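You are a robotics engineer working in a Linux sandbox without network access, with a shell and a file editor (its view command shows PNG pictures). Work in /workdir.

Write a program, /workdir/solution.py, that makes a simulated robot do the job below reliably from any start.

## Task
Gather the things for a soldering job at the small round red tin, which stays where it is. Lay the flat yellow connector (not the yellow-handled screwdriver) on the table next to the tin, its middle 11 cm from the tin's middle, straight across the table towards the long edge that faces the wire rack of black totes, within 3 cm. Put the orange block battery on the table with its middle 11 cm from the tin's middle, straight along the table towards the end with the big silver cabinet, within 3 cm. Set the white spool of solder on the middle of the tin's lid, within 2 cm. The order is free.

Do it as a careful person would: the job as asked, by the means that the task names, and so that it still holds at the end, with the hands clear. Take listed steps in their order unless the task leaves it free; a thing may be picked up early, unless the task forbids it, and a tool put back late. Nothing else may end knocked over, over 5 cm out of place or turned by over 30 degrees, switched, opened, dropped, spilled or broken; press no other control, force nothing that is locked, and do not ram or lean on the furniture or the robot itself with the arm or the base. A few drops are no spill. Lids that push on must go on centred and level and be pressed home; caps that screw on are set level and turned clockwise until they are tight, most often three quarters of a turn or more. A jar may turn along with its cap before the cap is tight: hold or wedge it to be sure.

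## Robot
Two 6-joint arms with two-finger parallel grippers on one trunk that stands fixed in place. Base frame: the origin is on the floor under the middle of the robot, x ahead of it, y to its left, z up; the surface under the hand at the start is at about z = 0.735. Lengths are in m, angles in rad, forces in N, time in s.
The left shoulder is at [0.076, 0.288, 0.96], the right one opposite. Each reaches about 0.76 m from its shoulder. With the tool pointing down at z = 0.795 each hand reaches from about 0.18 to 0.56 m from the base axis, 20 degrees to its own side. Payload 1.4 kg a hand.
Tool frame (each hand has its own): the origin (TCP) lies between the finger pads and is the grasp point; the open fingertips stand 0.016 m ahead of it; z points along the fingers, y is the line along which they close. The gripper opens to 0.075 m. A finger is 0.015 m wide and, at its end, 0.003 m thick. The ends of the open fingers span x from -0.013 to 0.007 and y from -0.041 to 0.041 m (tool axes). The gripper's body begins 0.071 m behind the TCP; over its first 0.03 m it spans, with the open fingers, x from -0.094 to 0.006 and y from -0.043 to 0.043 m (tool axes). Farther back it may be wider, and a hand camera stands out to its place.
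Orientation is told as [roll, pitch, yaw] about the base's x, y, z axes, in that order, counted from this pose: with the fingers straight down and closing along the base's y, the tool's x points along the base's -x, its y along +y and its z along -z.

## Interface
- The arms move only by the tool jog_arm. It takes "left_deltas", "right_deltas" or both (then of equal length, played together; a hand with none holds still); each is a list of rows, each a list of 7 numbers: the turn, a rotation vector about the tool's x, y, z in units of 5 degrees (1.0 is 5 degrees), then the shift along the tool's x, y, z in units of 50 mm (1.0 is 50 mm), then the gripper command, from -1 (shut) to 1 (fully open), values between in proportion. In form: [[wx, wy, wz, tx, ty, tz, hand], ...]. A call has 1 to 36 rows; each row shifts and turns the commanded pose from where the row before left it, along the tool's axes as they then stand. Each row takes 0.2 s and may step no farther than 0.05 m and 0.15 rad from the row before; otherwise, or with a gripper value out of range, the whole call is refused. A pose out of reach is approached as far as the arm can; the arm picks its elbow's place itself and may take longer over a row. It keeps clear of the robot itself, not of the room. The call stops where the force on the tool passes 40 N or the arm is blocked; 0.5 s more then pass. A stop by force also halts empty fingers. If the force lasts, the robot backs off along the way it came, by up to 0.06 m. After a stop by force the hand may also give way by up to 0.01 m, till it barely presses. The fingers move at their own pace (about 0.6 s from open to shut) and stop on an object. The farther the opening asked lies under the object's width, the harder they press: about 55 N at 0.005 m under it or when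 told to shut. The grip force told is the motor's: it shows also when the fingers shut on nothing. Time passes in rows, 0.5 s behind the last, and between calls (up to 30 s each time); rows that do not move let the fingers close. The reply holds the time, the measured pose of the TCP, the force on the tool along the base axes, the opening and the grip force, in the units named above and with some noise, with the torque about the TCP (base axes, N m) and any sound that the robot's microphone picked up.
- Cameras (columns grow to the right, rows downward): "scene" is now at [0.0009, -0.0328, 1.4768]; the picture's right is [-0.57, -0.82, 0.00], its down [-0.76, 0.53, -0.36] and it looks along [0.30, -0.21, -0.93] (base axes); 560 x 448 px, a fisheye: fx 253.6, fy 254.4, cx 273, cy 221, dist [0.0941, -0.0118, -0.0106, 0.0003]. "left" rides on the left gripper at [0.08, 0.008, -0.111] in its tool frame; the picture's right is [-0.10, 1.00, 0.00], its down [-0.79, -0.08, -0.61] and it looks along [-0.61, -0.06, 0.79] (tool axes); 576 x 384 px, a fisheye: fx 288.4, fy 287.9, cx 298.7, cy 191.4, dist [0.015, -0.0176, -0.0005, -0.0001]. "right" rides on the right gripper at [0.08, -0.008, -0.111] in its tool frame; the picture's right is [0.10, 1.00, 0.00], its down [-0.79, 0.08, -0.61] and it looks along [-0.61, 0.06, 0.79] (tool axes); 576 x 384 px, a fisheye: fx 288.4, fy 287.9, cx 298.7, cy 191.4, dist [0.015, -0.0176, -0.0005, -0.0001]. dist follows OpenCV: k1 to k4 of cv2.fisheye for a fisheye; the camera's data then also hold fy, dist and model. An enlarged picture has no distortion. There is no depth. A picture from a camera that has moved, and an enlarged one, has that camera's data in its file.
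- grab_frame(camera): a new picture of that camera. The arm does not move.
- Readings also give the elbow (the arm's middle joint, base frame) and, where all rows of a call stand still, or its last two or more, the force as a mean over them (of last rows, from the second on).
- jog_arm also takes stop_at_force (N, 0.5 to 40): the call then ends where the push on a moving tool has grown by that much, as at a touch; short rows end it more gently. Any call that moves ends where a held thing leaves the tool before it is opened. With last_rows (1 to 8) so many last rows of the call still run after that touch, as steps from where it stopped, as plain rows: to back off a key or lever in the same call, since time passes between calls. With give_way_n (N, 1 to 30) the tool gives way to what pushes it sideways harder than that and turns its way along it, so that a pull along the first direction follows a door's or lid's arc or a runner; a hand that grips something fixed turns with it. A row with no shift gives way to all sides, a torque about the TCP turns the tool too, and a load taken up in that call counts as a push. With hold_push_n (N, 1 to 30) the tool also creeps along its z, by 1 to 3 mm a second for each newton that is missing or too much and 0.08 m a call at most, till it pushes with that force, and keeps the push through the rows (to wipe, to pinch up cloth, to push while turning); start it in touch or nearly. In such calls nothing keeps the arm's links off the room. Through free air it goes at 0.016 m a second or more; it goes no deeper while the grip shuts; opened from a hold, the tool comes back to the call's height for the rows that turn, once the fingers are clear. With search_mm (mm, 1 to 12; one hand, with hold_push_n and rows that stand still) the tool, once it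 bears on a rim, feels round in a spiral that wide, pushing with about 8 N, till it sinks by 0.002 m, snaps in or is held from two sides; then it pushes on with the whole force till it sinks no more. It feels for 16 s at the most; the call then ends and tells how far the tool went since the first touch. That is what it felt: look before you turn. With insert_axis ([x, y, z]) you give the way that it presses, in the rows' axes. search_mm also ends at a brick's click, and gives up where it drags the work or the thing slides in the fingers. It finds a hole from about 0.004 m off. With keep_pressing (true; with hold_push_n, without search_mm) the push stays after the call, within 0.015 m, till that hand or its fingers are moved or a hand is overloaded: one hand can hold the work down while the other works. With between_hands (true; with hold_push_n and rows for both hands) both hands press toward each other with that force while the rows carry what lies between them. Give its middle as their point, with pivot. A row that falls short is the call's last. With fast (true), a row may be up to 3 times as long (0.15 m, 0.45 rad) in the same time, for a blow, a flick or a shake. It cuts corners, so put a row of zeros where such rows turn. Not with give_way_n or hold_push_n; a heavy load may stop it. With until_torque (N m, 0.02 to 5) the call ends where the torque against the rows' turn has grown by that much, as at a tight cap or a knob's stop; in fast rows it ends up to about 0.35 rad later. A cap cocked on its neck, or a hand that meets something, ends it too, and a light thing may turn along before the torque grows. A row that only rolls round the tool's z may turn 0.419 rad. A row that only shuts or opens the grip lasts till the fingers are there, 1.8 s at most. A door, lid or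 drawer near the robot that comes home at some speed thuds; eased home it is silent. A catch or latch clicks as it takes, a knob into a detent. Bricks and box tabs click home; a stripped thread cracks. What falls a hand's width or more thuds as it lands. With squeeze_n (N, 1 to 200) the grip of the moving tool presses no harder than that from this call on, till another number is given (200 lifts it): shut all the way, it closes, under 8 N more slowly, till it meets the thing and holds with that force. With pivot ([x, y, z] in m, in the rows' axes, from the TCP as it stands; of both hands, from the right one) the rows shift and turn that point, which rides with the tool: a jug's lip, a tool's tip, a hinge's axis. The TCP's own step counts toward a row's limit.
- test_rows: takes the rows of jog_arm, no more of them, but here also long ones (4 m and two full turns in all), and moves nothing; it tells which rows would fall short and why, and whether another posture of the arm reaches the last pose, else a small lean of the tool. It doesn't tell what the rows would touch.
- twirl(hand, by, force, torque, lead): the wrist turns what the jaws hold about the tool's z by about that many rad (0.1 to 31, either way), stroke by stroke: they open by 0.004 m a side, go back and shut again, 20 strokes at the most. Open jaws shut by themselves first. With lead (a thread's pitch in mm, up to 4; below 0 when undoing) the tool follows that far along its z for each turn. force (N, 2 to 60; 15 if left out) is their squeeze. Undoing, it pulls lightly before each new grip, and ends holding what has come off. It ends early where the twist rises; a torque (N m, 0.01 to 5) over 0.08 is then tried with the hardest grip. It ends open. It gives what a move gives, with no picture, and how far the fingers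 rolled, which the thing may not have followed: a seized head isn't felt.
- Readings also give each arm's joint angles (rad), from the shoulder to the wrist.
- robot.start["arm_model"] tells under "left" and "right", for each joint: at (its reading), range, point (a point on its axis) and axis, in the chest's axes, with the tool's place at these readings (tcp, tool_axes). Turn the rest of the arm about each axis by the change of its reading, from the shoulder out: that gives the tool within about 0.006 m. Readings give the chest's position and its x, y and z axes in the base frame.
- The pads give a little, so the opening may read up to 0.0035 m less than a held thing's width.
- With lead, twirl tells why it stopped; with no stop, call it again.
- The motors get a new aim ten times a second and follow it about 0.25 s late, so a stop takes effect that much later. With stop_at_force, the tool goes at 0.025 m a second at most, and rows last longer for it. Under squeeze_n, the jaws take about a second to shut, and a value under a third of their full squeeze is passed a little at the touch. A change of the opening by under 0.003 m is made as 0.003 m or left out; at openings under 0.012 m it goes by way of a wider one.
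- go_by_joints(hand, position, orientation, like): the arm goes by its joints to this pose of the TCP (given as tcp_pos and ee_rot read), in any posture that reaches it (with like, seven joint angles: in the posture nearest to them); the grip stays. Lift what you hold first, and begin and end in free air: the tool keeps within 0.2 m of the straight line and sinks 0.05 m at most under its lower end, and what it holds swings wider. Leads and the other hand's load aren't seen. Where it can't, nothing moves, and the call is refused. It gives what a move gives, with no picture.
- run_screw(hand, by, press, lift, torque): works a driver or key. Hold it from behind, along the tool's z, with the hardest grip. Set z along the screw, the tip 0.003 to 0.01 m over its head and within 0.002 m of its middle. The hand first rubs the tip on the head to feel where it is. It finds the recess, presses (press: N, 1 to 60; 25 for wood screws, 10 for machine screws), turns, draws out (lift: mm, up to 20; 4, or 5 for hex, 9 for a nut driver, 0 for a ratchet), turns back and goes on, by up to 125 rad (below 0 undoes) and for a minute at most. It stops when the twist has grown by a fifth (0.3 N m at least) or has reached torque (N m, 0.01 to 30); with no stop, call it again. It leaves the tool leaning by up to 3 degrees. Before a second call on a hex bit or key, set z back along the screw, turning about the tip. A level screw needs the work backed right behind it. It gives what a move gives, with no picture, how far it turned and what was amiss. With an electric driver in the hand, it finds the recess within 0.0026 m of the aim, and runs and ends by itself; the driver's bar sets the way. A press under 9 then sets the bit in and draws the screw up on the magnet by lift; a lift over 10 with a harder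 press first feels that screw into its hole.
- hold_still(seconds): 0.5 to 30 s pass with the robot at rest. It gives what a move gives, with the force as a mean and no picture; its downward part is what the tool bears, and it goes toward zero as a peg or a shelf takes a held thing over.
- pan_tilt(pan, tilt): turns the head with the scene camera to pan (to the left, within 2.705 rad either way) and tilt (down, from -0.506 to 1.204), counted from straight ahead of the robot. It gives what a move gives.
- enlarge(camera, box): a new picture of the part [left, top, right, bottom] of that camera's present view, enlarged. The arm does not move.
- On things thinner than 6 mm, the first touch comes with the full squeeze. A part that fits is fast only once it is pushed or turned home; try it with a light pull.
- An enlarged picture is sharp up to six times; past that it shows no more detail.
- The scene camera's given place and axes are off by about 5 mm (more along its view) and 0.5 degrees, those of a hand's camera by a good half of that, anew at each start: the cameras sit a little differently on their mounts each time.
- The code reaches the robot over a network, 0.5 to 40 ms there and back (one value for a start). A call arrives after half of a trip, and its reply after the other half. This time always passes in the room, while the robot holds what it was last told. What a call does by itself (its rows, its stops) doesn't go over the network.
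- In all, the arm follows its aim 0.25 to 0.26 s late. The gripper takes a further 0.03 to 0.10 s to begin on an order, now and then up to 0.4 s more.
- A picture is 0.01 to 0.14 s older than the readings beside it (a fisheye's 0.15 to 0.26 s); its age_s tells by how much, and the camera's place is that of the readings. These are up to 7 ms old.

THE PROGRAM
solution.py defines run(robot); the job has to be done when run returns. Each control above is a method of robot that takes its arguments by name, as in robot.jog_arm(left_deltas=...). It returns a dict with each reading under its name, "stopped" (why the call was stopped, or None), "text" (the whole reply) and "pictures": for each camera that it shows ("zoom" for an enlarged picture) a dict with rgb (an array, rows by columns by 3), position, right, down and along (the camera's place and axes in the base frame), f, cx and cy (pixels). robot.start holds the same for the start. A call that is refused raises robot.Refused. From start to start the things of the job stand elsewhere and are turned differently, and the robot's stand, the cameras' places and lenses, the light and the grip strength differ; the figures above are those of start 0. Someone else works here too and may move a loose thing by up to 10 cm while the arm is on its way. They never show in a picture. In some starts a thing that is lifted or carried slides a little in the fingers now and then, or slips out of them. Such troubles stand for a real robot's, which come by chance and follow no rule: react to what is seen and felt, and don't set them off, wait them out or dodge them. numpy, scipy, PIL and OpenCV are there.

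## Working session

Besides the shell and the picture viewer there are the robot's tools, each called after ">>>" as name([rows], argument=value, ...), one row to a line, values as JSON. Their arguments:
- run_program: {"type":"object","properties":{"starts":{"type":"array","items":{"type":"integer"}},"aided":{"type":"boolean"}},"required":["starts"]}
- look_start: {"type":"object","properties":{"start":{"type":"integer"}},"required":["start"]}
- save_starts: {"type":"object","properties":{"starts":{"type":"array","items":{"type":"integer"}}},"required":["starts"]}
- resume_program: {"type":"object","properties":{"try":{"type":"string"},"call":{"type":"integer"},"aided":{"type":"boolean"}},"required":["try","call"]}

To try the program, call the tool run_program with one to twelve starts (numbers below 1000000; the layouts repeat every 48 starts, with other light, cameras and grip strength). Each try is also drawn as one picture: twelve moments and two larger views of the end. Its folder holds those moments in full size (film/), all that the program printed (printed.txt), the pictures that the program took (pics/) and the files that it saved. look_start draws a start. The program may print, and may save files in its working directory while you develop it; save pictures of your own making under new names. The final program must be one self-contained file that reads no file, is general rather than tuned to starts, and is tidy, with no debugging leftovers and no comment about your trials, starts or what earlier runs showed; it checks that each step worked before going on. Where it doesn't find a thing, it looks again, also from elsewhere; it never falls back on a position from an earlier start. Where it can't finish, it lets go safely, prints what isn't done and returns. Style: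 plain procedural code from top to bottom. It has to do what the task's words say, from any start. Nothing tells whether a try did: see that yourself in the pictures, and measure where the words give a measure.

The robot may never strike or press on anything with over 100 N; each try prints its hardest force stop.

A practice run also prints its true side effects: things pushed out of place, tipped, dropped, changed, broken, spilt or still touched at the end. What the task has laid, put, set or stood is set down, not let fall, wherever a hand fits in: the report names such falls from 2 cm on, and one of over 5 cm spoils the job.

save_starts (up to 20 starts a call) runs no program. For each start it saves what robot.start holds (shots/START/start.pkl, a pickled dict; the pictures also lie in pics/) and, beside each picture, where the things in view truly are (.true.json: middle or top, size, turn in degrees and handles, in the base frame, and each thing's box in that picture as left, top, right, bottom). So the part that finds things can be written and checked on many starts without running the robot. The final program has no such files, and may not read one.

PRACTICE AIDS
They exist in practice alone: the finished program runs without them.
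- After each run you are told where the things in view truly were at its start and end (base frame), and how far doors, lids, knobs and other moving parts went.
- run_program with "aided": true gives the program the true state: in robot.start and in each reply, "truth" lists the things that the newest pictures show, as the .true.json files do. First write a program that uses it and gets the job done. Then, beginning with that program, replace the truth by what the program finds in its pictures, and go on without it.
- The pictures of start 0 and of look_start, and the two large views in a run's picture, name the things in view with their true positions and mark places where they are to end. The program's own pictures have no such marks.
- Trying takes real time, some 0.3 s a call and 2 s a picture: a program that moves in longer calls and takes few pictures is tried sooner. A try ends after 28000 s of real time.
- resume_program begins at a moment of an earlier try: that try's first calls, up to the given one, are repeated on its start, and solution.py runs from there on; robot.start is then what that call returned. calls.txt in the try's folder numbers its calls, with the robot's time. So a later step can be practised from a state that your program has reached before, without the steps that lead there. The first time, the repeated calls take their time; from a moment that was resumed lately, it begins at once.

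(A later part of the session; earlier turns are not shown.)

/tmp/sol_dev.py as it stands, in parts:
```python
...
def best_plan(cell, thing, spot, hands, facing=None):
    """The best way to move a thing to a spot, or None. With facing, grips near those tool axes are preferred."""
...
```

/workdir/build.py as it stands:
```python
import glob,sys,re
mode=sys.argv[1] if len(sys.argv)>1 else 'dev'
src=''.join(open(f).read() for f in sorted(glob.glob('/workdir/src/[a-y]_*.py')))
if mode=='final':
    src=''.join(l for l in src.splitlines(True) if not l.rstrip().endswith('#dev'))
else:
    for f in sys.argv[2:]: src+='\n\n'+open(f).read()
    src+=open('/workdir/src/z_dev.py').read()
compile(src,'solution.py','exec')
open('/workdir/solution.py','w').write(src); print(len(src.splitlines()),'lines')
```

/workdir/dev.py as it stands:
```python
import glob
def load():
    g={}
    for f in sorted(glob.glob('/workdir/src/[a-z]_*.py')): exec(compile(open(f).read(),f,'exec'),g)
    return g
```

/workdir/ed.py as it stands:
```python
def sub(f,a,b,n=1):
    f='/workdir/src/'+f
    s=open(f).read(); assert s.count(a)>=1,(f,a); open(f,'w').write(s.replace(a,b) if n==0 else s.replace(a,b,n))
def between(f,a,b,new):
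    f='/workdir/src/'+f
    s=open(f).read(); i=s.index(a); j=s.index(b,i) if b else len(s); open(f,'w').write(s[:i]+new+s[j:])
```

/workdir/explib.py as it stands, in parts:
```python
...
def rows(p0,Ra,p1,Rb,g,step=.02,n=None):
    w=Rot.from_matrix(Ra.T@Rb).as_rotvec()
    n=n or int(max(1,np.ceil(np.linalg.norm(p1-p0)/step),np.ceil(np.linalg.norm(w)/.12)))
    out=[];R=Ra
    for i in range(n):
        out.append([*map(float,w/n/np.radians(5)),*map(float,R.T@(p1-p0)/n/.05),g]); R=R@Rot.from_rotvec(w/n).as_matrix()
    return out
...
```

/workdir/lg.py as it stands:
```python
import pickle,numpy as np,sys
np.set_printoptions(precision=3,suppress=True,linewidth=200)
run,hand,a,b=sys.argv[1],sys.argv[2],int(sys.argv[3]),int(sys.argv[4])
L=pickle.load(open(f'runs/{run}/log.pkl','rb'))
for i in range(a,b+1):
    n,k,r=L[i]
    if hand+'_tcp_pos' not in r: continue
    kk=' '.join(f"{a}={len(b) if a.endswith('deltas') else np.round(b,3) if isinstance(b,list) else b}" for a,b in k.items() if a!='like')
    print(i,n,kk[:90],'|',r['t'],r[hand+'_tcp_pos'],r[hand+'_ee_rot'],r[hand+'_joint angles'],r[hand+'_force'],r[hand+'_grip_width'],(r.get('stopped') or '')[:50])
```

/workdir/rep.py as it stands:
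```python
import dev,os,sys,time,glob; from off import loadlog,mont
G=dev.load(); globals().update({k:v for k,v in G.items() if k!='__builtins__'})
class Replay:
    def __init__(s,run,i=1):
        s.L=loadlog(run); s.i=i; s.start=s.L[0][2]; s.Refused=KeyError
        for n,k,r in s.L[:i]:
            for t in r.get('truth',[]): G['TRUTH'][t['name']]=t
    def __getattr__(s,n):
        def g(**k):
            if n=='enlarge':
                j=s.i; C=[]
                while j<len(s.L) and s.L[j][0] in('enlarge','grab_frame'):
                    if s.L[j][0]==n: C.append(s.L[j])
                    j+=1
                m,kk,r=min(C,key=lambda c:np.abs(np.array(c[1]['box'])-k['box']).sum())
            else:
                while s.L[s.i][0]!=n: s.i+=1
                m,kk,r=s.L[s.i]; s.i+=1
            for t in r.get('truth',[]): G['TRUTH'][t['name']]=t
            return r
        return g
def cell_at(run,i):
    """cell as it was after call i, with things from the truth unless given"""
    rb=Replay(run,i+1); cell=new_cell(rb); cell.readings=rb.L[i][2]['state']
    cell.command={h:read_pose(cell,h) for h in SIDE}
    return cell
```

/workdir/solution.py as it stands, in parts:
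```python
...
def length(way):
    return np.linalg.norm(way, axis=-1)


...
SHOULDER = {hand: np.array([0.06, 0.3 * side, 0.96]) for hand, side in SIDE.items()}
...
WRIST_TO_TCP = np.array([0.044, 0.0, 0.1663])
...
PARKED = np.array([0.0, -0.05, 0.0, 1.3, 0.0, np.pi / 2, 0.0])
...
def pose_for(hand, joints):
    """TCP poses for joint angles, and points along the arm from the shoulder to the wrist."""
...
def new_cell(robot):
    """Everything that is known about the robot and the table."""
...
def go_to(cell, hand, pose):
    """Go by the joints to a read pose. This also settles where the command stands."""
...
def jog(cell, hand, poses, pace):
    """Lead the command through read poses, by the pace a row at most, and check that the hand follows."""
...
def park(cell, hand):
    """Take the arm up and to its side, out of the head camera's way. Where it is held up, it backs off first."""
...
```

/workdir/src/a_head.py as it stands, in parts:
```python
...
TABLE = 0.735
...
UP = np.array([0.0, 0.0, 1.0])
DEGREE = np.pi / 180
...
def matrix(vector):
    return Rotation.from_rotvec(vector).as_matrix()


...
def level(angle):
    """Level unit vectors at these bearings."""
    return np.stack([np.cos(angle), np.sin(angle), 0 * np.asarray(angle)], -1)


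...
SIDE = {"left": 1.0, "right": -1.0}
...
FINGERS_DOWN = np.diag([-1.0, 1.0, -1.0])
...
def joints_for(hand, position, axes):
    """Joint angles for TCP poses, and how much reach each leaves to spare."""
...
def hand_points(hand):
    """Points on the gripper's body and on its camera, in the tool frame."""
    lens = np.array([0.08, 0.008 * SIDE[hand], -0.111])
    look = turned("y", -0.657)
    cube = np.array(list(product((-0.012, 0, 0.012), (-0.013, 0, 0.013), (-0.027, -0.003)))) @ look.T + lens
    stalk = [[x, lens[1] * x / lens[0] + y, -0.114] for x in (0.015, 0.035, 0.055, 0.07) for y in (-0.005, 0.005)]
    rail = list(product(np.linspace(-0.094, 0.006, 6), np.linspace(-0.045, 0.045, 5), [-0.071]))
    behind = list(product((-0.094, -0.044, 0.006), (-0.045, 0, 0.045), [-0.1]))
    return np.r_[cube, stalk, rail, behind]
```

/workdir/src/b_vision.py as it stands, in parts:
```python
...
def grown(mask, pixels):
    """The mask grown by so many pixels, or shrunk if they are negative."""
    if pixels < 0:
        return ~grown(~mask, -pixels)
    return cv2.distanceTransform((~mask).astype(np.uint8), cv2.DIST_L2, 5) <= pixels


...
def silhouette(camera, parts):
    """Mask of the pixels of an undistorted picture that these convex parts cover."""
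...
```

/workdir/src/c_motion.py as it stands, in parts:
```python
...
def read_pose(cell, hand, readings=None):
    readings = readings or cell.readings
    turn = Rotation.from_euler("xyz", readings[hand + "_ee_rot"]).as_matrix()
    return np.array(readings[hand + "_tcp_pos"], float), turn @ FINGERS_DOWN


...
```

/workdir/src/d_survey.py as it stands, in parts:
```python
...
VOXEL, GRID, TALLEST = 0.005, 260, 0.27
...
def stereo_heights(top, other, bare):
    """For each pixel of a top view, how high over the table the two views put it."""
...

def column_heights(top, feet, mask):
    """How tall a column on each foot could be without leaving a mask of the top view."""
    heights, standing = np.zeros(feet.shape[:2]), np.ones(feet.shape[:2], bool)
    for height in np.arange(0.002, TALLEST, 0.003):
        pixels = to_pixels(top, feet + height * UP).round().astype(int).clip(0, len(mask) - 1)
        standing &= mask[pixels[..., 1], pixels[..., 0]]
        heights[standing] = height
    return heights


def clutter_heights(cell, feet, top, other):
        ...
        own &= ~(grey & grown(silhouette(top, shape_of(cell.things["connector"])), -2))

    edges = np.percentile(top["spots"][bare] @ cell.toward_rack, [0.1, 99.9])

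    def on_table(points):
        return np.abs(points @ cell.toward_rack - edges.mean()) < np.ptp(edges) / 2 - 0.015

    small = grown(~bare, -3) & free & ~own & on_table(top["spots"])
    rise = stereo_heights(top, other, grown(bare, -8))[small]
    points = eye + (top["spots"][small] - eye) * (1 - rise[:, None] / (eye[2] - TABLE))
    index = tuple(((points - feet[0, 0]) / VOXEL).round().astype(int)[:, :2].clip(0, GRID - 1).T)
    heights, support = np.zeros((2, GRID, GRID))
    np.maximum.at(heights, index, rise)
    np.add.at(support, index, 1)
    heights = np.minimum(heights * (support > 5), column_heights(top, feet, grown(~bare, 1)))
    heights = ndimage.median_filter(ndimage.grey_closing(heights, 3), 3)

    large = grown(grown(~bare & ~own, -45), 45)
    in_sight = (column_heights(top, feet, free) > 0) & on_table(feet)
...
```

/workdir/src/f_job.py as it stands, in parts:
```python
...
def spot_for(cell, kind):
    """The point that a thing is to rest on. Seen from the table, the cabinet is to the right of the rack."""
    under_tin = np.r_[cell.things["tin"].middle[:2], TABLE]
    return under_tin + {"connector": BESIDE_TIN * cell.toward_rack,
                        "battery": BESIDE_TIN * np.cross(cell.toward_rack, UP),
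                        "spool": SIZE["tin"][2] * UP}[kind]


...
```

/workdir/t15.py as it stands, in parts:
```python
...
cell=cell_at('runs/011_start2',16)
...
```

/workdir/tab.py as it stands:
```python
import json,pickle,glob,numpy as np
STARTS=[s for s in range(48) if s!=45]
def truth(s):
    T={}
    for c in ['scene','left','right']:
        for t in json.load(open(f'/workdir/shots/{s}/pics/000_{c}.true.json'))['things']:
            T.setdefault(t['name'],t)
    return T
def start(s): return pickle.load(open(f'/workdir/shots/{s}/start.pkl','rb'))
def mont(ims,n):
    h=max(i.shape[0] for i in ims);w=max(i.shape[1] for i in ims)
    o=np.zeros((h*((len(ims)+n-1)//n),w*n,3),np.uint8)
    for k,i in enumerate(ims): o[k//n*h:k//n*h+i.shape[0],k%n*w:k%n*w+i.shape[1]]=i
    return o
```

```bash
cd /workdir && python - <<'E'
from ed import *
sub('d_survey.py','''def column_heights(''','''def stereo_scale(cell, top, heights):
    """How the measured heights of the known things compare with their true ones."""
    ratios = []
    for points in map(surface, cell.things.values()):
        tallest = points[:, 2].max()
        face = silhouette(top, [points[points[:, 2] > tallest - 0.003]])
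        ratios += [np.median(heights[face]) / (tallest - TABLE)] if face.any() else []
    return np.clip(np.median(ratios), 0.7, 1.3)


def column_heights(''')
sub('d_survey.py','''    rise = stereo_heights(top, other, grown(bare, -8))[small]
''','''    rise = stereo_heights(top, other, grown(bare, -8))
    rise = rise[small] / stereo_scale(cell, top, rise)
''')
E
python build.py dev; cat > t22.py <<'E'
from rep import *
import tab,sys,pickle
ims=[]
for run in sys.argv[1:]:
    s=int(run.split('start')[1])
    v,keep=pickle.load(open(f'runs/{run}/pair.pkl','rb')); cell=SimpleNamespace(**v); top,other,feet=keep['top'],keep['other'],keep['feet']
    T=tab.truth(s%48); c=cell.things['connector']; tc=np.array(T['thermocouple connector']['centre']); y=np.radians(T['thermocouple connector']['yaw']+90)
    off=c.middle-(tc-0.0045*level(y)); st=np.array(T['stepper motor']['centre'])+off
    h=G['clutter_heights'](cell,feet,top,other)
    i,j=((st-feet[0,0])[:2]/VOXEL).round().astype(int)
    print(run); print((h[i-7:i+8,j-6:j+7][::-1,::-1]*1000).round().astype(int))
E
python t22.py 020_start{76,54,62,69,58,60}; rm -f dbg_*
```

```text
1674 lines
020_start76
[[ 0  0  0  0  0  0  0  0  0  0  0  0  0]
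 [ 0  0  0  0  0  0  0  0  0  0  0  0  0]
 [ 0  0  0  0  0  0  0  0  0  0  0  0  0]
 [ 0  0  0  0  0  0  0  0  0  0  0  0  0]
 [ 0  0  0  0  0  0  0  0  0  0  0  0  0]
 [ 0  0  0  0  0  0  0  0 45  0  0  0  0]
 [ 0  0 33 43 44 48 54 54 48 45  0  0  0]
 [ 0  0 33 44 50 56 57 56 54 45  0  0  0]
 [ 0  0  0 48 50 52 57 55 55 46 42  0  0]
 [ 0  0  0 50 50 52 55 55 55 48 42  0  0]
 [ 0  0  0 50 51 52 52 55 55 52 39  0  0]
 [ 0  0  0 43 50 51 51 55 55 52  0  0  0]
 [ 0  0  0  0 43 43 45 46 46  0  0  0  0]
 [ 0  0  0  0  0  0  0  0  0  0  0  0  0]
 [ 0  0  0  0  0  0  0  0  0  0  0  0  0]]
020_start54
[[ 0  0  0  0  0  0  0  0  0  0  0  0  0]
 [ 0  0  0  0  0  0  0  0  0  0  0  0  0]
 [ 0  0  0  0  0  0  0  0  0  0  0  0  0]
 [ 0  0  0  0  0  0  0  0 33 33  0  0  0]
 [ 0  0 30 34 36  0  0 39 39 33  0  0  0]
 [ 0  0 30 36 41 46 42 42 41 39  0  0  0]
 [ 0  0 23 41 48 48 46 45 42 41  0  0  0]
 [ 0  0 23 41 45 47 47 46 45 41  0  0  0]
 [ 0  0 23 39 45 47 48 47 46 42 31  0  0]
 [ 0  0  0 39 45 48 49 47 46 43 31  0  0]
 [ 0  0  0 39 40 50 52 50 46 43  0  0  0]
 [ 0  0  0  8 40 56 56 47 45 40  0  0  0]
 [ 0  0  0  0  8 40 47 45 40  0  0  0  0]
 [ 0  0  0  0  0  0  0  0  0  0  0  0  0]
 [ 0  0  0  0  0  0  0  0  0  0  0  0  0]]
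020_start62
[[ 0  0  0  0  0  0  0  0  0  0  0  0  0]
 [ 0  0  0  0  0  0  0  0  0  0  0  0  0]
 [ 0  0  0  0  0  0  0  0  0  0  0  0  0]
 [ 0  8  0  0  0  0  0  0  0  0  0  0  0]
 [ 0  0  9  0  0  0  0  0 39 39  0  0  0]
 [ 0  0 39 39 40  0  0 41 40 39  0  0  0]
 [ 0  0 39 40 40 40 52 42 42 40  0  0  0]
 [ 0  0 37 40 40 46 52 46 42 41  0  0  0]
 [ 0  0  0 39 41 44 46 46 42 41 39  0  0]
 [ 0  0  0 39 39 44 46 46 42 39 38  0  0]
 [ 0  0  0 36 39 41 44 42 40 39  0  0  0]
 [ 0  0  0  0 36 38 39 39 38  0  0  0  0]
 [ 0  0  0  0  0  0  0  0  0  0  0  0  0]
 [ 0  0  0  0  0  0  0  0  0  0  0  0  0]
 [ 0  0  0  0  0  0  0  0  0  0  0  0  0]]
020_start69
[[ 0  0  0  0  0  0  0  0  0  0  0  0  0]
 [ 0  0  0  0  0  0  0  0  0  0  0  0  0]
 [ 0  0  0  0  0  0  0  0  0  0  0  0  0]
 [ 0  0  0  0  0  0  0  0  0  0  0  0  0]
 [ 0  0  0  0  0  0  0  0  0  0  0  0  0]
 [ 0  0  0  0  0  0  0 46 44  0  0  0  0]
 [ 0  0 43 44 47 47 47 47 47 44  0  0  0]
 [ 0  0 43 50 50 54 57 51 47 44  0  0  0]
 [ 0  0 10 48 53 54 58 53 51 44  0  0  0]
 [ 0  0  9 44 50 53 53 53 49 44  0  0  0]
 [ 0  0  9 44 45 51 53 52 49 44 43  0  0]
 [ 0  0  0  9 44 51 51 51 44 43 26  0  0]
 [ 0  0  0  8  9 35 38 38 38 26  0  0  0]
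 [ 0  0  0  0  0  0  0  0  0  0  0  0  0]
 [ 0  0  0  0  0  0  0  0  0  0  0  0  0]]
020_start58
[[ 0  0  0  0  0  0  0  0  0  0  0  0  0]
 [ 0  0  0  0  0  0  0  0  0  0  0  0  0]
 [ 0  0  0  0  0  0  0  0  0  0  0  0  0]
 [ 0  0  0  0  0  0  0  0  0  0  0  0  0]
 [ 0  0  0  0  0  0  0  0  0  0  0  0  0]
 [ 0  0  0 41  0  0  0  0  0  0  0  0  0]
 [ 0  0 41 44 45  0  0  0 45 41  0  0  0]
 [ 0  0  0 45 45 53 53 47 45 45 41  0  0]
 [ 0  0  0 43 52 53 53 53 47 45 41  0  0]
 [ 0  0  0 43 50 53 53 53 50 45 43  0  0]
 [ 0  0  0 40 50 53 54 53 50 44 38  0  0]
 [ 0  0  0  8 43 50 53 51 38 38  0  0  0]
 [ 0  0  0  0  8 40 45 38 38  0  0  0  0]
 [ 0  0  0  0  0  0  0  0  0  0  0  0  0]
 [ 0  0  0  0  0  0  0  0  0  0  0  0  0]]
020_start60
[[ 0  0  0  0  0  0  0  0  0  0  0  0  0]
 [ 0  0  0  0  0  0  0  0  0  0  0  0  0]
 [ 0  0  0  0  0  0  0  0  0  0  0  0  0]
 [ 0  0  0  0  0  0  0  0  0  0  0  0  0]
 [ 0  0  0  0  0  0  0  0  0  0  0  0  0]
 [ 0  8 14  0  0  0  0 44 44  0  0  0  0]
 [ 0 14 40 43 43  0 46 47 47 44  0  0  0]
 [ 0  0 43 44 46 46 59 52 48 44  0  0  0]
 [ 0  0 44 46 47 49 59 54 49 45  0  0  0]
 [ 0  0  8 44 47 49 54 54 53 46 30  0  0]
 [ 0  0  0 43 47 47 49 53 53 46 30  0  0]
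 [ 0  0  0 42 43 47 47 48 46 42  0  0  0]
 [ 0  0  0  0 42 42 42 42 35  0  0  0  0]
 [ 0  0  0  0  0  0  0  0  0  0  0  0  0]
 [ 0  0  0  0  0  0  0  0  0  0  0  0  0]]
```

```bash
cd /workdir && python - <<'E'
from ed import *
sub('a_head.py','''    rail = list(product(np.linspace(-0.094, 0.006, 6), np.linspace(-0.045, 0.045, 5), [-0.071]))
    behind = list(product((-0.094, -0.044, 0.006), (-0.045, 0, 0.045), [-0.1]))
    return np.r_[cube, stalk, rail, behind]''','''    rack = list(product([0.007], np.linspace(-0.04, 0.04, 9), [-0.058]))
    rail = list(product(np.linspace(-0.094, 0.006, 6), np.linspace(-0.045, 0.045, 5), [-0.071]))
    behind = list(product((-0.094, -0.044, 0.006), (-0.045, 0, 0.045), [-0.1]))
    return np.r_[cube, stalk, rack, rail, behind]''')
E
python build.py dev; cat > t23.py <<'E'
from rep import *
import tab,sys,pickle
G['show']=G['show_heights']=lambda *a:None
for run in sys.argv[1:]:
    v,keep=pickle.load(open(f'runs/{run}/pair.pkl','rb')); cell=SimpleNamespace(**v); top,other,feet=keep['top'],keep['other'],keep['feet']
    heights=G['clutter_heights'](cell,feet,top,other)
    solid = (np.arange(0, TALLEST + 0.05, VOXEL) < heights[..., None] + VOXEL / 2) & (heights[..., None] > 0)
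    cell.clutter = SimpleNamespace(corner=feet[0, 0], tops=(feet + heights[..., None] * UP)[heights > 0], distance=ndimage.distance_transform_edt(~solid, VOXEL).astype(np.float32))
    for err in ([0,0,0],[-.005,0,0.007],[-.008,0,-.008],[.008,0,0]):
        cell.error={h:(np.array(err,float),np.eye(3)) for h in SIDE}
        t=time.time(); best_plan(cell,cell.things['connector'],spot_for(cell,'connector'),SIDE); print(run[-2:],err,G['NOTES'][-1][19:150],'%.0fs'%(time.time()-t))
E
python t23.py 020_start{76,54,62,69,58,60}
```

```text
1675 lines
76 [0, 0, 0] right cost 9.6 (place 0.9) [701.8 -37.1 755.3] head 2 tilt 51 bank 10 pad [0. 0. 8.] open 54 gaps [ 6.6 12.7 12.5] spare 3 -> [ 518 2s
76 [-0.005, 0, 0.007] right cost 11.8 (place 0.9) [696.5 -35.8 755.3] head 2 tilt 51 bank 10 pad [-5.5  0.   8. ] open 54 gaps [ 4.8  8.8 12.5] spare 3 - 2s
76 [-0.008, 0, -0.008] right cost 11.3 (place 1.2) [707.3 -39.5 754.9] head 10 tilt 54 bank 10 pad [ 5.5 -0.   8. ] open 54 gaps [ 9.  16.6  4.2] spare 2  1s
76 [0.008, 0, 0] right cost 7.3 (place 0.7) [702.1 -38.3 755.7] head 10 tilt 48 bank 10 pad [0. 0. 8.] open 54 gaps [10.7 21.3 20.1] spare 3 -> [515 2s
54 [0, 0, 0] right cost 7.7 (place 0.9) [703.4 -38.7 755.3] head 3 tilt 51 bank 10 pad [0. 0. 8.] open 54 gaps [10.5 16.3 12.5] spare 3 -> [523. 2s
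54 [-0.005, 0, 0.007] right cost 9.0 (place 1.0) [698.  -37.5 755.3] head 3 tilt 51 bank 10 pad [-5.5  0.   8. ] open 54 gaps [ 7.5 14.6 12.5] spare 2 -> 1s
54 [-0.008, 0, -0.008] right cost 11.5 (place 0.9) [682.1 -34.8 755.7] head 11 tilt 48 bank 10 pad [-22.2  -0.    8. ] open 54 gaps [ 4.9 10.1 20.1] spare 1s
54 [0.008, 0, 0] right cost 6.5 (place 0.9) [698.1 -37.5 755.7] head 3 tilt 48 bank 10 pad [-5.5  0.   8. ] open 54 gaps [10.7 17.4 20.1] spare 6 -> 2s
62 [0, 0, 0] left cost 7.4 (place 0.8) [685.4  17.8 755.7] head -6 tilt 48 bank -10 pad [-5.5  0.   8. ] open 54 gaps [ 8.  10.3 20.1] spare 2 - 2s
62 [-0.005, 0, 0.007] left cost 8.4 (place 0.8) [680.   19.2 755.7] head -6 tilt 48 bank -10 pad [-11.1   0.    8. ] open 54 gaps [ 7.1  8.2 20.1] spare  2s
62 [-0.008, 0, -0.008] left cost 9.9 (place 0.8) [674.5  19.4 755.7] head 2 tilt 48 bank -10 pad [-16.6   0.    8. ] open 54 gaps [ 6.8  6.5 20.1] spare 3 2s
62 [0.008, 0, 0] left cost 5.8 (place 0.7) [690.7  16.5 755.7] head -6 tilt 48 bank -10 pad [0. 0. 8.] open 54 gaps [11.4 14.  20.1] spare 4 -> [508 3s
69 [0, 0, 0] left cost 10.3 (place 3.5) [737.2 105.4 754.9] head -30 tilt 54 bank 10 pad [-27.7   0.    8. ] open 54 gaps [19.2 30.9  6.9] spare 2s
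69 [-0.005, 0, 0.007] left cost 11.1 (place 3.4) [731.8 106.7 754.9] head -30 tilt 54 bank 10 pad [-33.3   0.    8. ] open 54 gaps [21.3 27.4  6.9] spare 2s
69 [-0.008, 0, -0.008] None 1s
69 [0.008, 0, 0] left cost 8.7 (place 2.6) [737.2 105.5 754.9] head -30 tilt 54 bank 0 pad [-27.7   0.    8. ] open 54 gaps [18.4 39.   7.6] spare 3 1s
58 [0, 0, 0] right cost 9.2 (place 0.9) [696.2 -21.1 755.3] head 10 tilt 51 bank 10 pad [-5.5  0.   8. ] open 54 gaps [10.5 11.5 12.5] spare 3 - 2s
58 [-0.005, 0, 0.007] right cost 11.1 (place 1.0) [685.3 -17.2 755.3] head 2 tilt 51 bank 10 pad [-16.6   0.    8. ] open 54 gaps [ 5.5  9.1 12.5] spare  1s
58 [-0.008, 0, -0.008] right cost 11.2 (place 1.0) [685.3 -17.2 755.3] head 2 tilt 51 bank 10 pad [-16.6   0.    8. ] open 54 gaps [ 5.5  9.1 12.5] spare  1s
58 [0.008, 0, 0] right cost 6.8 (place 0.9) [701.4 -21.4 755.3] head 2 tilt 51 bank 10 pad [0. 0. 8.] open 54 gaps [14.7 18.5 12.5] spare 4 -> [513. 2s
60 [0, 0, 0] left cost 13.9 (place 1.9) [686.5  25.3 755.7] head -22 tilt 48 bank -10 pad [-16.7  -0.    8. ] open 54 gaps [ 3.5  3.9 20.1] spar 2s
60 [-0.005, 0, 0.007] left cost 17.5 (place 2.5) [680.4  22.2 755.3] head 10 tilt 51 bank -10 pad [-22.2  -0.    8. ] open 54 gaps [ 2.1  8.  12.5] spare 2s
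60 [-0.008, 0, -0.008] left cost 18.7 (place 3.0) [681.5  27.5 755.3] head -30 tilt 51 bank -10 pad [-22.2  -0.    8. ] open 43 gaps [ 2.8  2.5 12.5] spar 2s
60 [0.008, 0, 0] left cost 11.4 (place 1.4) [691.9  24.  755.7] head -22 tilt 48 bank -10 pad [-11.1   0.    8. ] open 54 gaps [ 4.6  6.3 20.1] spar 2s
```

```bash
cd /workdir && cat > t24.py <<'E'
import pickle,glob,sys
exec(''.join(open(f'src/{f}.py').read() for f in ('a_head','c_motion')))
np.set_printoptions(precision=3,suppress=True,linewidth=200)
for d in sorted(glob.glob('runs/'+sys.argv[1]+'*')):
    L=pickle.load(open(d+'/log.pkl','rb')); cell=SimpleNamespace(readings=L[0][2]); cmd={h:read_pose(cell,h) for h in SIDE}; out={0:[],1:[]}
    for i,(n,k,r) in enumerate(L):
        if n=='go_by_joints': cmd[k['hand']]=np.array(k['position']),Rotation.from_euler('xyz',k['orientation']).as_matrix()@FINGERS_DOWN
        if n=='jog_arm':
            h=[a for a in k if a.endswith('deltas')][0]; rows=k[h]; h=h[:-7]; p,R=cmd[h]
            for w in rows: p=p+R@np.array(w[3:6])*.05; R=R@matrix(np.array(w[:3])*5*DEGREE)
            cmd[h]=p,R; rd=read_pose(cell,h,r)
            if not r['stopped'] and rd[0][2]<0.9 and rd[0][2]>0.775 and len(rows)>2:
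                out[int(rows[-1][6]==-1)].append(np.r_[joints_for(h,p,R)[0]-joints_for(h,*rd)[0],p-rd[0]][[0,1,3,4,5,6,7,8,9]])
    for g in 0,1:
        if out[g]: print(d[-7:],g,len(out[g]),np.min(out[g],0),np.max(out[g],0))
E
python t24.py 020; python t24.py 018
```

```text
start54 0 45 [-0.005 -0.062 -0.057 -0.043 -0.011 -0.009 -0.005 -0.004 -0.013] [0.001 0.03  0.092 0.051 0.008 0.011 0.005 0.001 0.017]
start54 1 5 [-0.003 -0.02  -0.01  -0.035 -0.01  -0.008 -0.001  0.    -0.004] [0.001 0.008 0.012 0.013 0.004 0.005 0.007 0.003 0.013]
start58 0 21 [-0.006 -0.021 -0.014 -0.015 -0.009 -0.009 -0.002 -0.003 -0.008] [0.003 0.015 0.016 0.012 0.012 0.011 0.004 0.004 0.011]
start58 1 14 [-0.005 -0.023 -0.032 -0.014 -0.009 -0.007 -0.002 -0.003 -0.005] [0.005 0.012 0.013 0.025 0.007 0.008 0.004 0.006 0.013]
start60 0 13 [-0.005 -0.018 -0.024 -0.014 -0.006 -0.006 -0.003 -0.003 -0.007] [0.007 0.017 0.007 0.016 0.007 0.008 0.002 0.003 0.012]
start60 1 14 [-0.003 -0.032 -0.016 -0.016 -0.013 -0.007 -0.001 -0.004 -0.007] [0.008 0.015 0.022 0.011 0.01  0.014 0.005 0.006 0.014]
start62 0 22 [-0.007 -0.249 -0.036 -0.307 -0.012 -0.01  -0.003 -0.009 -0.007] [0.008 0.027 0.394 0.022 0.01  0.01  0.019 0.002 0.047]
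start62 1 17 [-0.003 -0.042 -0.017 -0.038 -0.013 -0.009 -0.002 -0.01  -0.008] [0.006 0.012 0.048 0.01  0.006 0.011 0.007 0.003 0.024]
start69 0 28 [-0.005 -0.026 -0.047 -0.025 -0.01  -0.007 -0.003 -0.003 -0.01 ] [0.005 0.022 0.013 0.03  0.007 0.008 0.004 0.003 0.014]
start69 1 21 [-0.003 -0.034 -0.049 -0.03  -0.01  -0.008 -0.001 -0.01  -0.006] [0.008 0.015 0.009 0.029 0.012 0.012 0.006 0.004 0.025]
start76 0 49 [-0.006 -0.038 -0.083 -0.039 -0.006 -0.008 -0.009 -0.004 -0.024] [0.005 0.025 0.117 0.064 0.011 0.01  0.003 0.003 0.017]
start76 1 9 [-0.004 -0.026 -0.024 -0.022 -0.011 -0.007 -0.002 -0.001 -0.006] [0.002 0.015 0.012 0.001 0.004 0.006 0.007 0.004 0.015]
start77 0 13 [-0.004 -0.019 -0.022 -0.015 -0.009 -0.007 -0.004 -0.003 -0.008] [0.005 0.024 0.017 0.015 0.006 0.008 0.003 0.003 0.011]
start77 1 13 [-0.004 -0.029 -0.058 -0.017 -0.012 -0.012 -0.002 -0.004 -0.005] [0.006 0.013 0.019 0.038 0.01  0.011 0.004 0.004 0.014]
start83 0 15 [-0.009 -0.019 -0.019 -0.012 -0.008 -0.008 -0.004 -0.003 -0.008] [0.003 0.016 0.01  0.019 0.008 0.006 0.004 0.002 0.011]
start83 1 10 [-0.002 -0.031 -0.01  -0.012 -0.031 -0.006 -0.002 -0.005 -0.004] [0.007 0.013 0.007 0.028 0.003 0.005 0.003 0.005 0.012]
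```

```bash
cd /workdir && grep -n "STOP\|SETB" runs/020_start62/notes.txt | cut -c1-150; python - <<'E'
import pickle
L=pickle.load(open('runs/020_start62/log.pkl','rb'))
for i,(n,k,r) in enumerate(L):
    j=r.get('left_joint angles')
    if j and j[3]<0.3: print(i,end=' ')
E
echo; grep -n "go_by" runs/020_start62/calls.txt | head -20
```

```text
101:[113] STOP left None [19.9 -8.8  6. ] [15.6 -7.  35. ]
102:[114] SETBACK the left hand did not follow
103:[115] STOP left None [19.3 -7.6  5. ] [19.  -8.8 46.6]
192:[220] STOP left None [-0.6  2.2 -3.7] [  3.3 -10.   23.6]
193:[221] SETBACK the left hand did not follow
224:[268] SETBACK the spool is not where it was
91 92 93 94 100 106 112 113 114 115 
5:5 16.8 s go_by_joints
10:10 31.9 s go_by_joints
93:93 153.9 s go_by_joints
113:113 179.5 s go_by_joints
115:115 182.5 s go_by_joints
119:119 195.9 s go_by_joints
183:183 282.1 s go_by_joints
220:220 333.8 s go_by_joints
238:238 364.4 s go_by_joints
272:272 420.6 s go_by_joints
330:330 504.4 s go_by_joints
```

```bash
cd /workdir && python lg.py 020_start62 left 88 120 | cut -c1-260; python - <<'E'
import pickle
L=pickle.load(open('/workdir/runs/020_start62/log.pkl','rb'))
print(L[93][1],L[93][2]['text'][:400])
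E
```

```text
88 jog_arm left_deltas=1 | 135.9 [0.4118, -0.1579, 0.7695] [-0.011, -0.478, -0.628] [0.932, 1.169, 0.0, 0.881, 0.628, 1.7, 0.271] [-3.9, 4.5, 1.2] 0.0472 
89 jog_arm left_deltas=8 | 138.1 [0.4103, -0.1552, 0.83] [-0.002, -0.457, -0.634] [0.932, 1.126, 0.0, 0.717, 0.859, 1.7, 0.271] [-5.1, 8.2, -2.1] 0.0472 
90 jog_arm left_deltas=12 | 141.1 [0.3429, -0.0665, 1.1345] [-0.071, -0.644, -0.597] [0.934, 0.663, 0.0, 0.326, 1.517, 1.702, 0.271] [0.6, -0.7, 0.0] 0.075 
91 jog_arm left_deltas=36 | 148.8 [0.3919, -0.0473, 1.399] [-3.052, -1.498, 2.248] [0.81, 0.534, 0.0, 0.042, 0.922, 1.576, 0.005] [1.9, -2.8, 5.0] 0.075 
92 jog_arm left_deltas=19 | 153.2 [0.542, 0.2924, 1.3979] [-3.109, -1.501, 3.095] [0.016, 0.532, 0.0, 0.052, 0.916, 1.573, 0.002] [5.5, -0.8, 7.9] 0.075 
93 go_by_joints hand=left position=[0.522 0.3   1.392] orientation=[ 3.142 -1.25   3.142] | 153.9 [0.542, 0.2925, 1.398] [-3.109, -1.501, 3.095] [0.016, 0.532, 0.0, 0.052, 0.916, 1.573, 0.002] [5.1, -0.8, 7.9] 0.075 
94 pan_tilt pan=0.48786137650450895 tilt=0.85 | 155.0 [0.542, 0.2925, 1.398] [-3.109, -1.501, 3.095] [0.016, 0.532, 0.0, 0.052, 0.916, 1.573, 0.002] [5.3, -0.7, 8.5] 0.075 
100 pan_tilt pan=-0.712138623495491 tilt=0.85 | 162.0 [0.5417, 0.2925, 1.3983] [-3.11, -1.499, 3.096] [0.016, 0.531, 0.0, 0.052, 0.916, 1.573, 0.002] [5.9, -0.6, 7.8] 0.075 
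106 pan_tilt pan=0.48786137650450895 tilt=0.85 | 164.0 [0.5416, 0.2925, 1.3983] [-3.11, -1.499, 3.096] [0.016, 0.531, 0.0, 0.052, 0.916, 1.573, 0.002] [4.8, -0.7, 7.8] 0.075 
112 jog_arm left_deltas=35 | 178.5 [0.5778, 0.0652, 0.8332] [-0.082, -0.354, -0.162] [0.408, 1.382, 0.0, 0.175, 1.222, 1.576, 0.23] [19.9, -8.8, 6.0] 0.075 
113 go_by_joints hand=left position=[0.578 0.065 0.833] orientation=[-0.082 -0.354 -0.162] | 179.5 [0.5652, 0.0709, 0.8143] [-0.065, -0.282, -0.167] [0.408, 1.391, 0.0, 0.222, 1.239, 1.576, 0.232] [4.7, -1.6, 3.5] 0.075 
114 jog_arm left_deltas=8 | 181.6 [0.5344, 0.0846, 0.8666] [-0.043, -0.202, -0.173] [0.408, 1.311, 0.0, 0.166, 1.457, 1.574, 0.23] [19.3, -7.6, 5.0] 0.075 
115 go_by_joints hand=left position=[0.534 0.085 0.867] orientation=[-0.043 -0.202 -0.173] | 182.5 [0.5339, 0.0852, 0.8679] [-0.043, -0.2, -0.173] [0.407, 1.299, 0.0, 0.185, 1.452, 1.574, 0.23] [-1.7, 0.1, -0.1] 0.075 
116 jog_arm left_deltas=11 | 185.3 [0.4782, 0.11, 1.1516] [-0.186, -0.672, -0.11] [0.405, 0.583, 0.0, 0.415, 1.45, 1.573, 0.23] [-0.8, 1.3, 0.9] 0.075 
117 jog_arm left_deltas=36 | 193.0 [0.5061, 0.1692, 1.3866] [-3.135, -1.26, 2.852] [0.286, -0.049, 0.0, 1.311, -0.003, 1.576, 0.002] [-0.5, -1.3, -0.1] 0.075 
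118 jog_arm left_deltas=8 | 195.2 [0.5243, 0.299, 1.3877] [3.133, -1.257, -3.134] [0.002, -0.049, 0.0, 1.309, -0.003, 1.569, -0.002] [-1.1, -1.4, -3.3] 0.075 
119 go_by_joints hand=left position=[0.522 0.3   1.392] orientation=[ 3.142 -1.25   3.142] | 195.9 [0.5243, 0.2991, 1.3878] [3.133, -1.257, -3.134] [0.002, -0.049, 0.0, 1.309, -0.003, 1.569, -0.002] [-1.1, -0.8, -2.0] 0.075 
120 pan_tilt pan=0.48786137650450895 tilt=0.85 | 196.9 [0.5242, 0.2991, 1.3878] [3.133, -1.257, -3.134] [0.002, -0.049, 0.0, 1.309, -0.003, 1.569, -0.002] [-1.2, -0.9, -2.0] 0.075 
{'hand': 'left', 'position': [0.5223025772874825, 0.3, 1.3918797651243844], 'orientation': [3.141592653589793, -1.25, 3.141592653589793], 'like': [-0.0, -0.050000000000000155, -0.0, 1.2999999999999998, 4.440892098500626e-16, 1.5707963267948966, -0.0]} t: 153.9
left_tcp_pos: [0.542, 0.2925, 1.398]
left_ee_rot: [-3.109, -1.501, 3.095]
left_force: [5.1, -0.8, 7.9]
left_ft_torque: [0.05, -0.04, 0.04]
left_grip_width: 0.075
left_grasp_force: 0.1
left_joint angles: [0.016, 0.532, 0.0, 0.052, 0.916, 1.573, 0.002]
left_elbow: [0.214, 0.2969, 1.1882]
right_tcp_pos: [0.5238, -0.3007, 1.3898]
right_ee_rot: [-3.138, -1.253, 3.136]
right_force: [0.4, -0.4, 
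```

```bash
cd /workdir && cat > /tmp/side.py <<'E'
def run(robot):
    cell = new_cell(robot)
    for q in (PARKED + [0, -0.1, 0, 0.3, 0, 0, 0], PARKED):
        go_to(cell, 'left', pose_for('left', q)[:2])
        print(cell.readings['t'], cell.readings['left_joint angles'], cell.readings['stopped'])
E
python build.py final && cat /tmp/side.py >> solution.py
```

```text
1517 lines
```

>>> resume_program(try="020_start62", call=92)

```text
start 62: the program ran to its end; ended at 155 s after 2 calls; force stops 0; side effects: none; picture: runs/024_start62/film.png
truly, at the start (base frame, m): thermocouple connector middle [0.707, 0.011, 0.746], turned -104.0 degrees; work table top [0.59, -0.15, 0.735], turned -90.0 degrees; block battery middle [0.363, 0.144, 0.759], turned 168.0 degrees; solder spool middle [0.297, -0.246, 0.75], turned -11.0 degrees; flux tin lid middle [0.41, -0.05, 0.788], turned -90.0 degrees; flux tin middle [0.41, -0.05, 0.763], turned -90.0 degrees; motor connector middle [0.525, -0.264, 0.745], turned -90.0 degrees; rubber grommet middle [0.379, 0.325, 0.738], turned -90.0 degrees; power adapter middle [0.606, 0.102, 0.749], turned 60.0 degrees; data plug middle [0.526, 0.285, 0.739], turned -90.0 degrees; splice connector middle [0.325, 0.37, 0.74], turned -70.0 degrees; stepper motor middle [0.63, -0.005, 0.764], turned -80.0 degrees; usb cable middle [0.461, 0.375, 0.737]; usb plug middle [0.658, 0.16, 0.738], turned -80.0 degrees; screwdriver middle [0.639, -0.353, 0.747], turned -160.0 degrees
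truly, at the end (base frame, m): thermocouple connector middle [0.707, 0.011, 0.746], turned -104.0 degrees; work table top [0.59, -0.15, 0.735], turned -90.0 degrees; block battery middle [0.415, -0.161, 0.759], turned 140.0 degrees; solder spool middle [0.297, -0.246, 0.75], turned -11.0 degrees; flux tin lid middle [0.41, -0.05, 0.788], turned -90.0 degrees
truly, parts that move: blower rotor turns from 0 (shut) to 360 (open) degrees: 0 at the start, 0 to 0 on the way, 0 at the end; laptop lid turns from 0 (shut) to 135 (open) degrees: 107 at the start, 107 to 107 on the way, 107 at the end; carton lid turns from 0 (shut) to 150 (open) degrees: -0 at the start, -0 to -0 on the way, -0 at the end
154.1 [0.016, 0.532, 0.0, 0.052, 0.916, 1.573, 0.002] None
155.1 [0.016, 0.532, 0.0, 0.052, 0.916, 1.573, 0.002] None
```

```bash
cd /workdir && cat > /tmp/side.py <<'E'
def run(robot):
    cell = new_cell(robot)
    def tell(n): print(n, cell.readings['t'], cell.readings['left_joint angles'], cell.readings['left_tcp_pos'], cell.readings['stopped'], cell.readings['text'][-200:].split('\n')[-1])
    q = PARKED + [0, -0.1, 0, 0.3, 0, 0, 0]
    print(pose_for('left', q)[0])
    go_to(cell, 'left', pose_for('left', q)[:2]); print(cell.readings['text'][:60], cell.readings['text'][-300:])
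    q = PARKED + [0.3, -0.1, 0, 0.6, 0.5, 0, 0]
    print(pose_for('left', q)[0])
    go_to(cell, 'left', pose_for('left', q)[:2]); tell('far')
    go_to(cell, 'left', pose_for('left', PARKED)[:2]); tell('parked')
E
python build.py final && cat /tmp/side.py >> solution.py
```

```text
1517 lines
```

>>> resume_program(try="020_start62", call=92)

```text
start 62: the program ran to its end; ended at 156 s after 3 calls; force stops 0; side effects: none; picture: runs/025_start62/film.png
truly, at the start (base frame, m): thermocouple connector middle [0.707, 0.011, 0.746], turned -104.0 degrees; work table top [0.59, -0.15, 0.735], turned -90.0 degrees; block battery middle [0.363, 0.144, 0.759], turned 168.0 degrees; solder spool middle [0.297, -0.246, 0.75], turned -11.0 degrees; flux tin lid middle [0.41, -0.05, 0.788], turned -90.0 degrees; flux tin middle [0.41, -0.05, 0.763], turned -90.0 degrees; motor connector middle [0.525, -0.264, 0.745], turned -90.0 degrees; rubber grommet middle [0.379, 0.325, 0.738], turned -90.0 degrees; power adapter middle [0.606, 0.102, 0.749], turned 60.0 degrees; data plug middle [0.526, 0.285, 0.739], turned -90.0 degrees; splice connector middle [0.325, 0.37, 0.74], turned -70.0 degrees; stepper motor middle [0.63, -0.005, 0.764], turned -80.0 degrees; usb cable middle [0.461, 0.375, 0.737]; usb plug middle [0.658, 0.16, 0.738], turned -80.0 degrees; screwdriver middle [0.639, -0.353, 0.747], turned -160.0 degrees
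truly, at the end (base frame, m): thermocouple connector middle [0.707, 0.011, 0.746], turned -104.0 degrees; work table top [0.59, -0.15, 0.735], turned -90.0 degrees; block battery middle [0.415, -0.161, 0.759], turned 140.0 degrees; solder spool middle [0.297, -0.246, 0.75], turned -11.0 degrees; flux tin lid middle [0.41, -0.05, 0.788], turned -90.0 degrees; blower rotor middle [0.225, 0.492, 1.144], turned to 0.0 degrees (shut 0.0, open 360.0)
truly, parts that move: blower rotor turns from 0 (shut) to 360 (open) degrees: 0 at the start, 0 to 0 on the way, 0 at the end; laptop lid turns from 0 (shut) to 135 (open) degrees: 107 at the start, 107 to 107 on the way, 107 at the end
[0.5203839  0.3        1.29539897]
t: 154.1
left_tcp_pos: [0.5419, 0.2925, 1.3977]
left_ee_rot: 0.0, -0.02]
right_grip_width: 0.075
right_grasp_force: 0.1
right_joint angles: [0.0, -0.049, 0.0, 1.306, -0.005, 1.573, -0.002]
right_elbow: [0.067, -0.2999, 1.224]
chest position: [0.0001, -0.0001, 0.9602]
chest axes: [[1.0, 0.0, 0.0], [0.0, 1.0, 0.0], [0.0, 0.0, 1.0]]
head pan, tilt: [0.489, 0.85]
[0.43415849 0.18425921 1.0512191 ]
far 155.1 [0.199, 0.752, 0.0, 0.094, 1.534, 1.566, -0.005] [0.5286, 0.2048, 1.1552] None head pan, tilt: [0.489, 0.85]
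parked 156.2 [0.005, 0.503, 0.0, 0.054, 0.916, 1.576, 0.002] [0.5293, 0.2984, 1.4104] None head pan, tilt: [0.489, 0.85]
```

```bash
cd /workdir && cat > /tmp/side.py <<'E'
def run(robot):
    cell = new_cell(robot)
    def tell(n): print(n, cell.readings['t'], cell.readings['left_joint angles'], cell.readings['left_tcp_pos'], cell.readings['stopped'])
    go_to(cell, 'left', read_pose(cell, 'left')); tell('sync')
    for k in range(2):
        p, R = cell.command['left']
        out = p - R @ WRIST_TO_TCP - SHOULDER['left']; out /= length(out)
        try:
            jog(cell, 'left', [(p + 0.02 * out, R)], 0.01); tell('out')
            jog(cell, 'left', [(p - 0.02 * out, R)], 0.01); tell('in')
        except Setback as s: tell(str(s))
        if cell.readings['left_joint angles'][3] > 0.3: break
    park(cell, 'left'); tell('parked')
E
python build.py final && cat /tmp/side.py >> solution.py
```

```text
1517 lines
```

>>> resume_program(try="020_start62", call=92)

```text
start 62: the program ran to its end; ended at 195 s after 27 calls; force stops 0; side effects: none; picture: runs/026_start62/film.png
truly, at the start (base frame, m): thermocouple connector middle [0.707, 0.011, 0.746], turned -104.0 degrees; work table top [0.59, -0.15, 0.735], turned -90.0 degrees; block battery middle [0.363, 0.144, 0.759], turned 168.0 degrees; solder spool middle [0.297, -0.246, 0.75], turned -11.0 degrees; flux tin lid middle [0.41, -0.05, 0.788], turned -90.0 degrees; flux tin middle [0.41, -0.05, 0.763], turned -90.0 degrees; motor connector middle [0.525, -0.264, 0.745], turned -90.0 degrees; rubber grommet middle [0.379, 0.325, 0.738], turned -90.0 degrees; power adapter middle [0.606, 0.102, 0.749], turned 60.0 degrees; data plug middle [0.526, 0.285, 0.739],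 turned -90.0 degrees; splice connector middle [0.325, 0.37, 0.74], turned -70.0 degrees; stepper motor middle [0.63, -0.005, 0.764], turned -80.0 degrees; usb cable middle [0.461, 0.375, 0.737]; usb plug middle [0.658, 0.16, 0.738], turned -80.0 degrees; screwdriver middle [0.639, -0.353, 0.747], turned -160.0 degrees
truly, at the end (base frame, m): thermocouple connector middle [0.707, 0.011, 0.746], turned -104.0 degrees; work table top [0.59, -0.15, 0.735], turned -90.0 degrees; block battery middle [0.415, -0.161, 0.759], turned 140.0 degrees; solder spool middle [0.297, -0.246, 0.75], turned -11.0 degrees; flux tin lid middle [0.41, -0.05, 0.788], turned -90.0 degrees
truly, parts that move: blower rotor turns from 0 (shut) to 360 (open) degrees: 0 at the start, 0 to 0 on the way, 0 at the end
sync 154.5 [0.017, 0.539, 0.0, 0.061, 0.916, 1.576, 0.003] [0.5467, 0.2927, 1.3916] None
out 156.0 [0.016, 0.496, 0.0, 0.15, 0.867, 1.576, 0.003] [0.5476, 0.2929, 1.3938] None
in 159.3 [0.016, 0.541, 0.0, 0.056, 0.983, 1.576, 0.003] [0.5437, 0.2929, 1.3769] None
out 161.5 [0.016, 0.541, 0.0, 0.056, 0.983, 1.576, 0.003] [0.5437, 0.2929, 1.3769] None
the left hand did not follow 165.9 [0.016, 0.546, 0.0, 0.059, 1.004, 1.576, 0.003] [0.5459, 0.2929, 1.3678] None
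parked 195.2 [0.01, 0.564, 0.0, 0.061, 0.803, 1.578, 0.002] [0.5598, 0.2961, 1.4076] None
```

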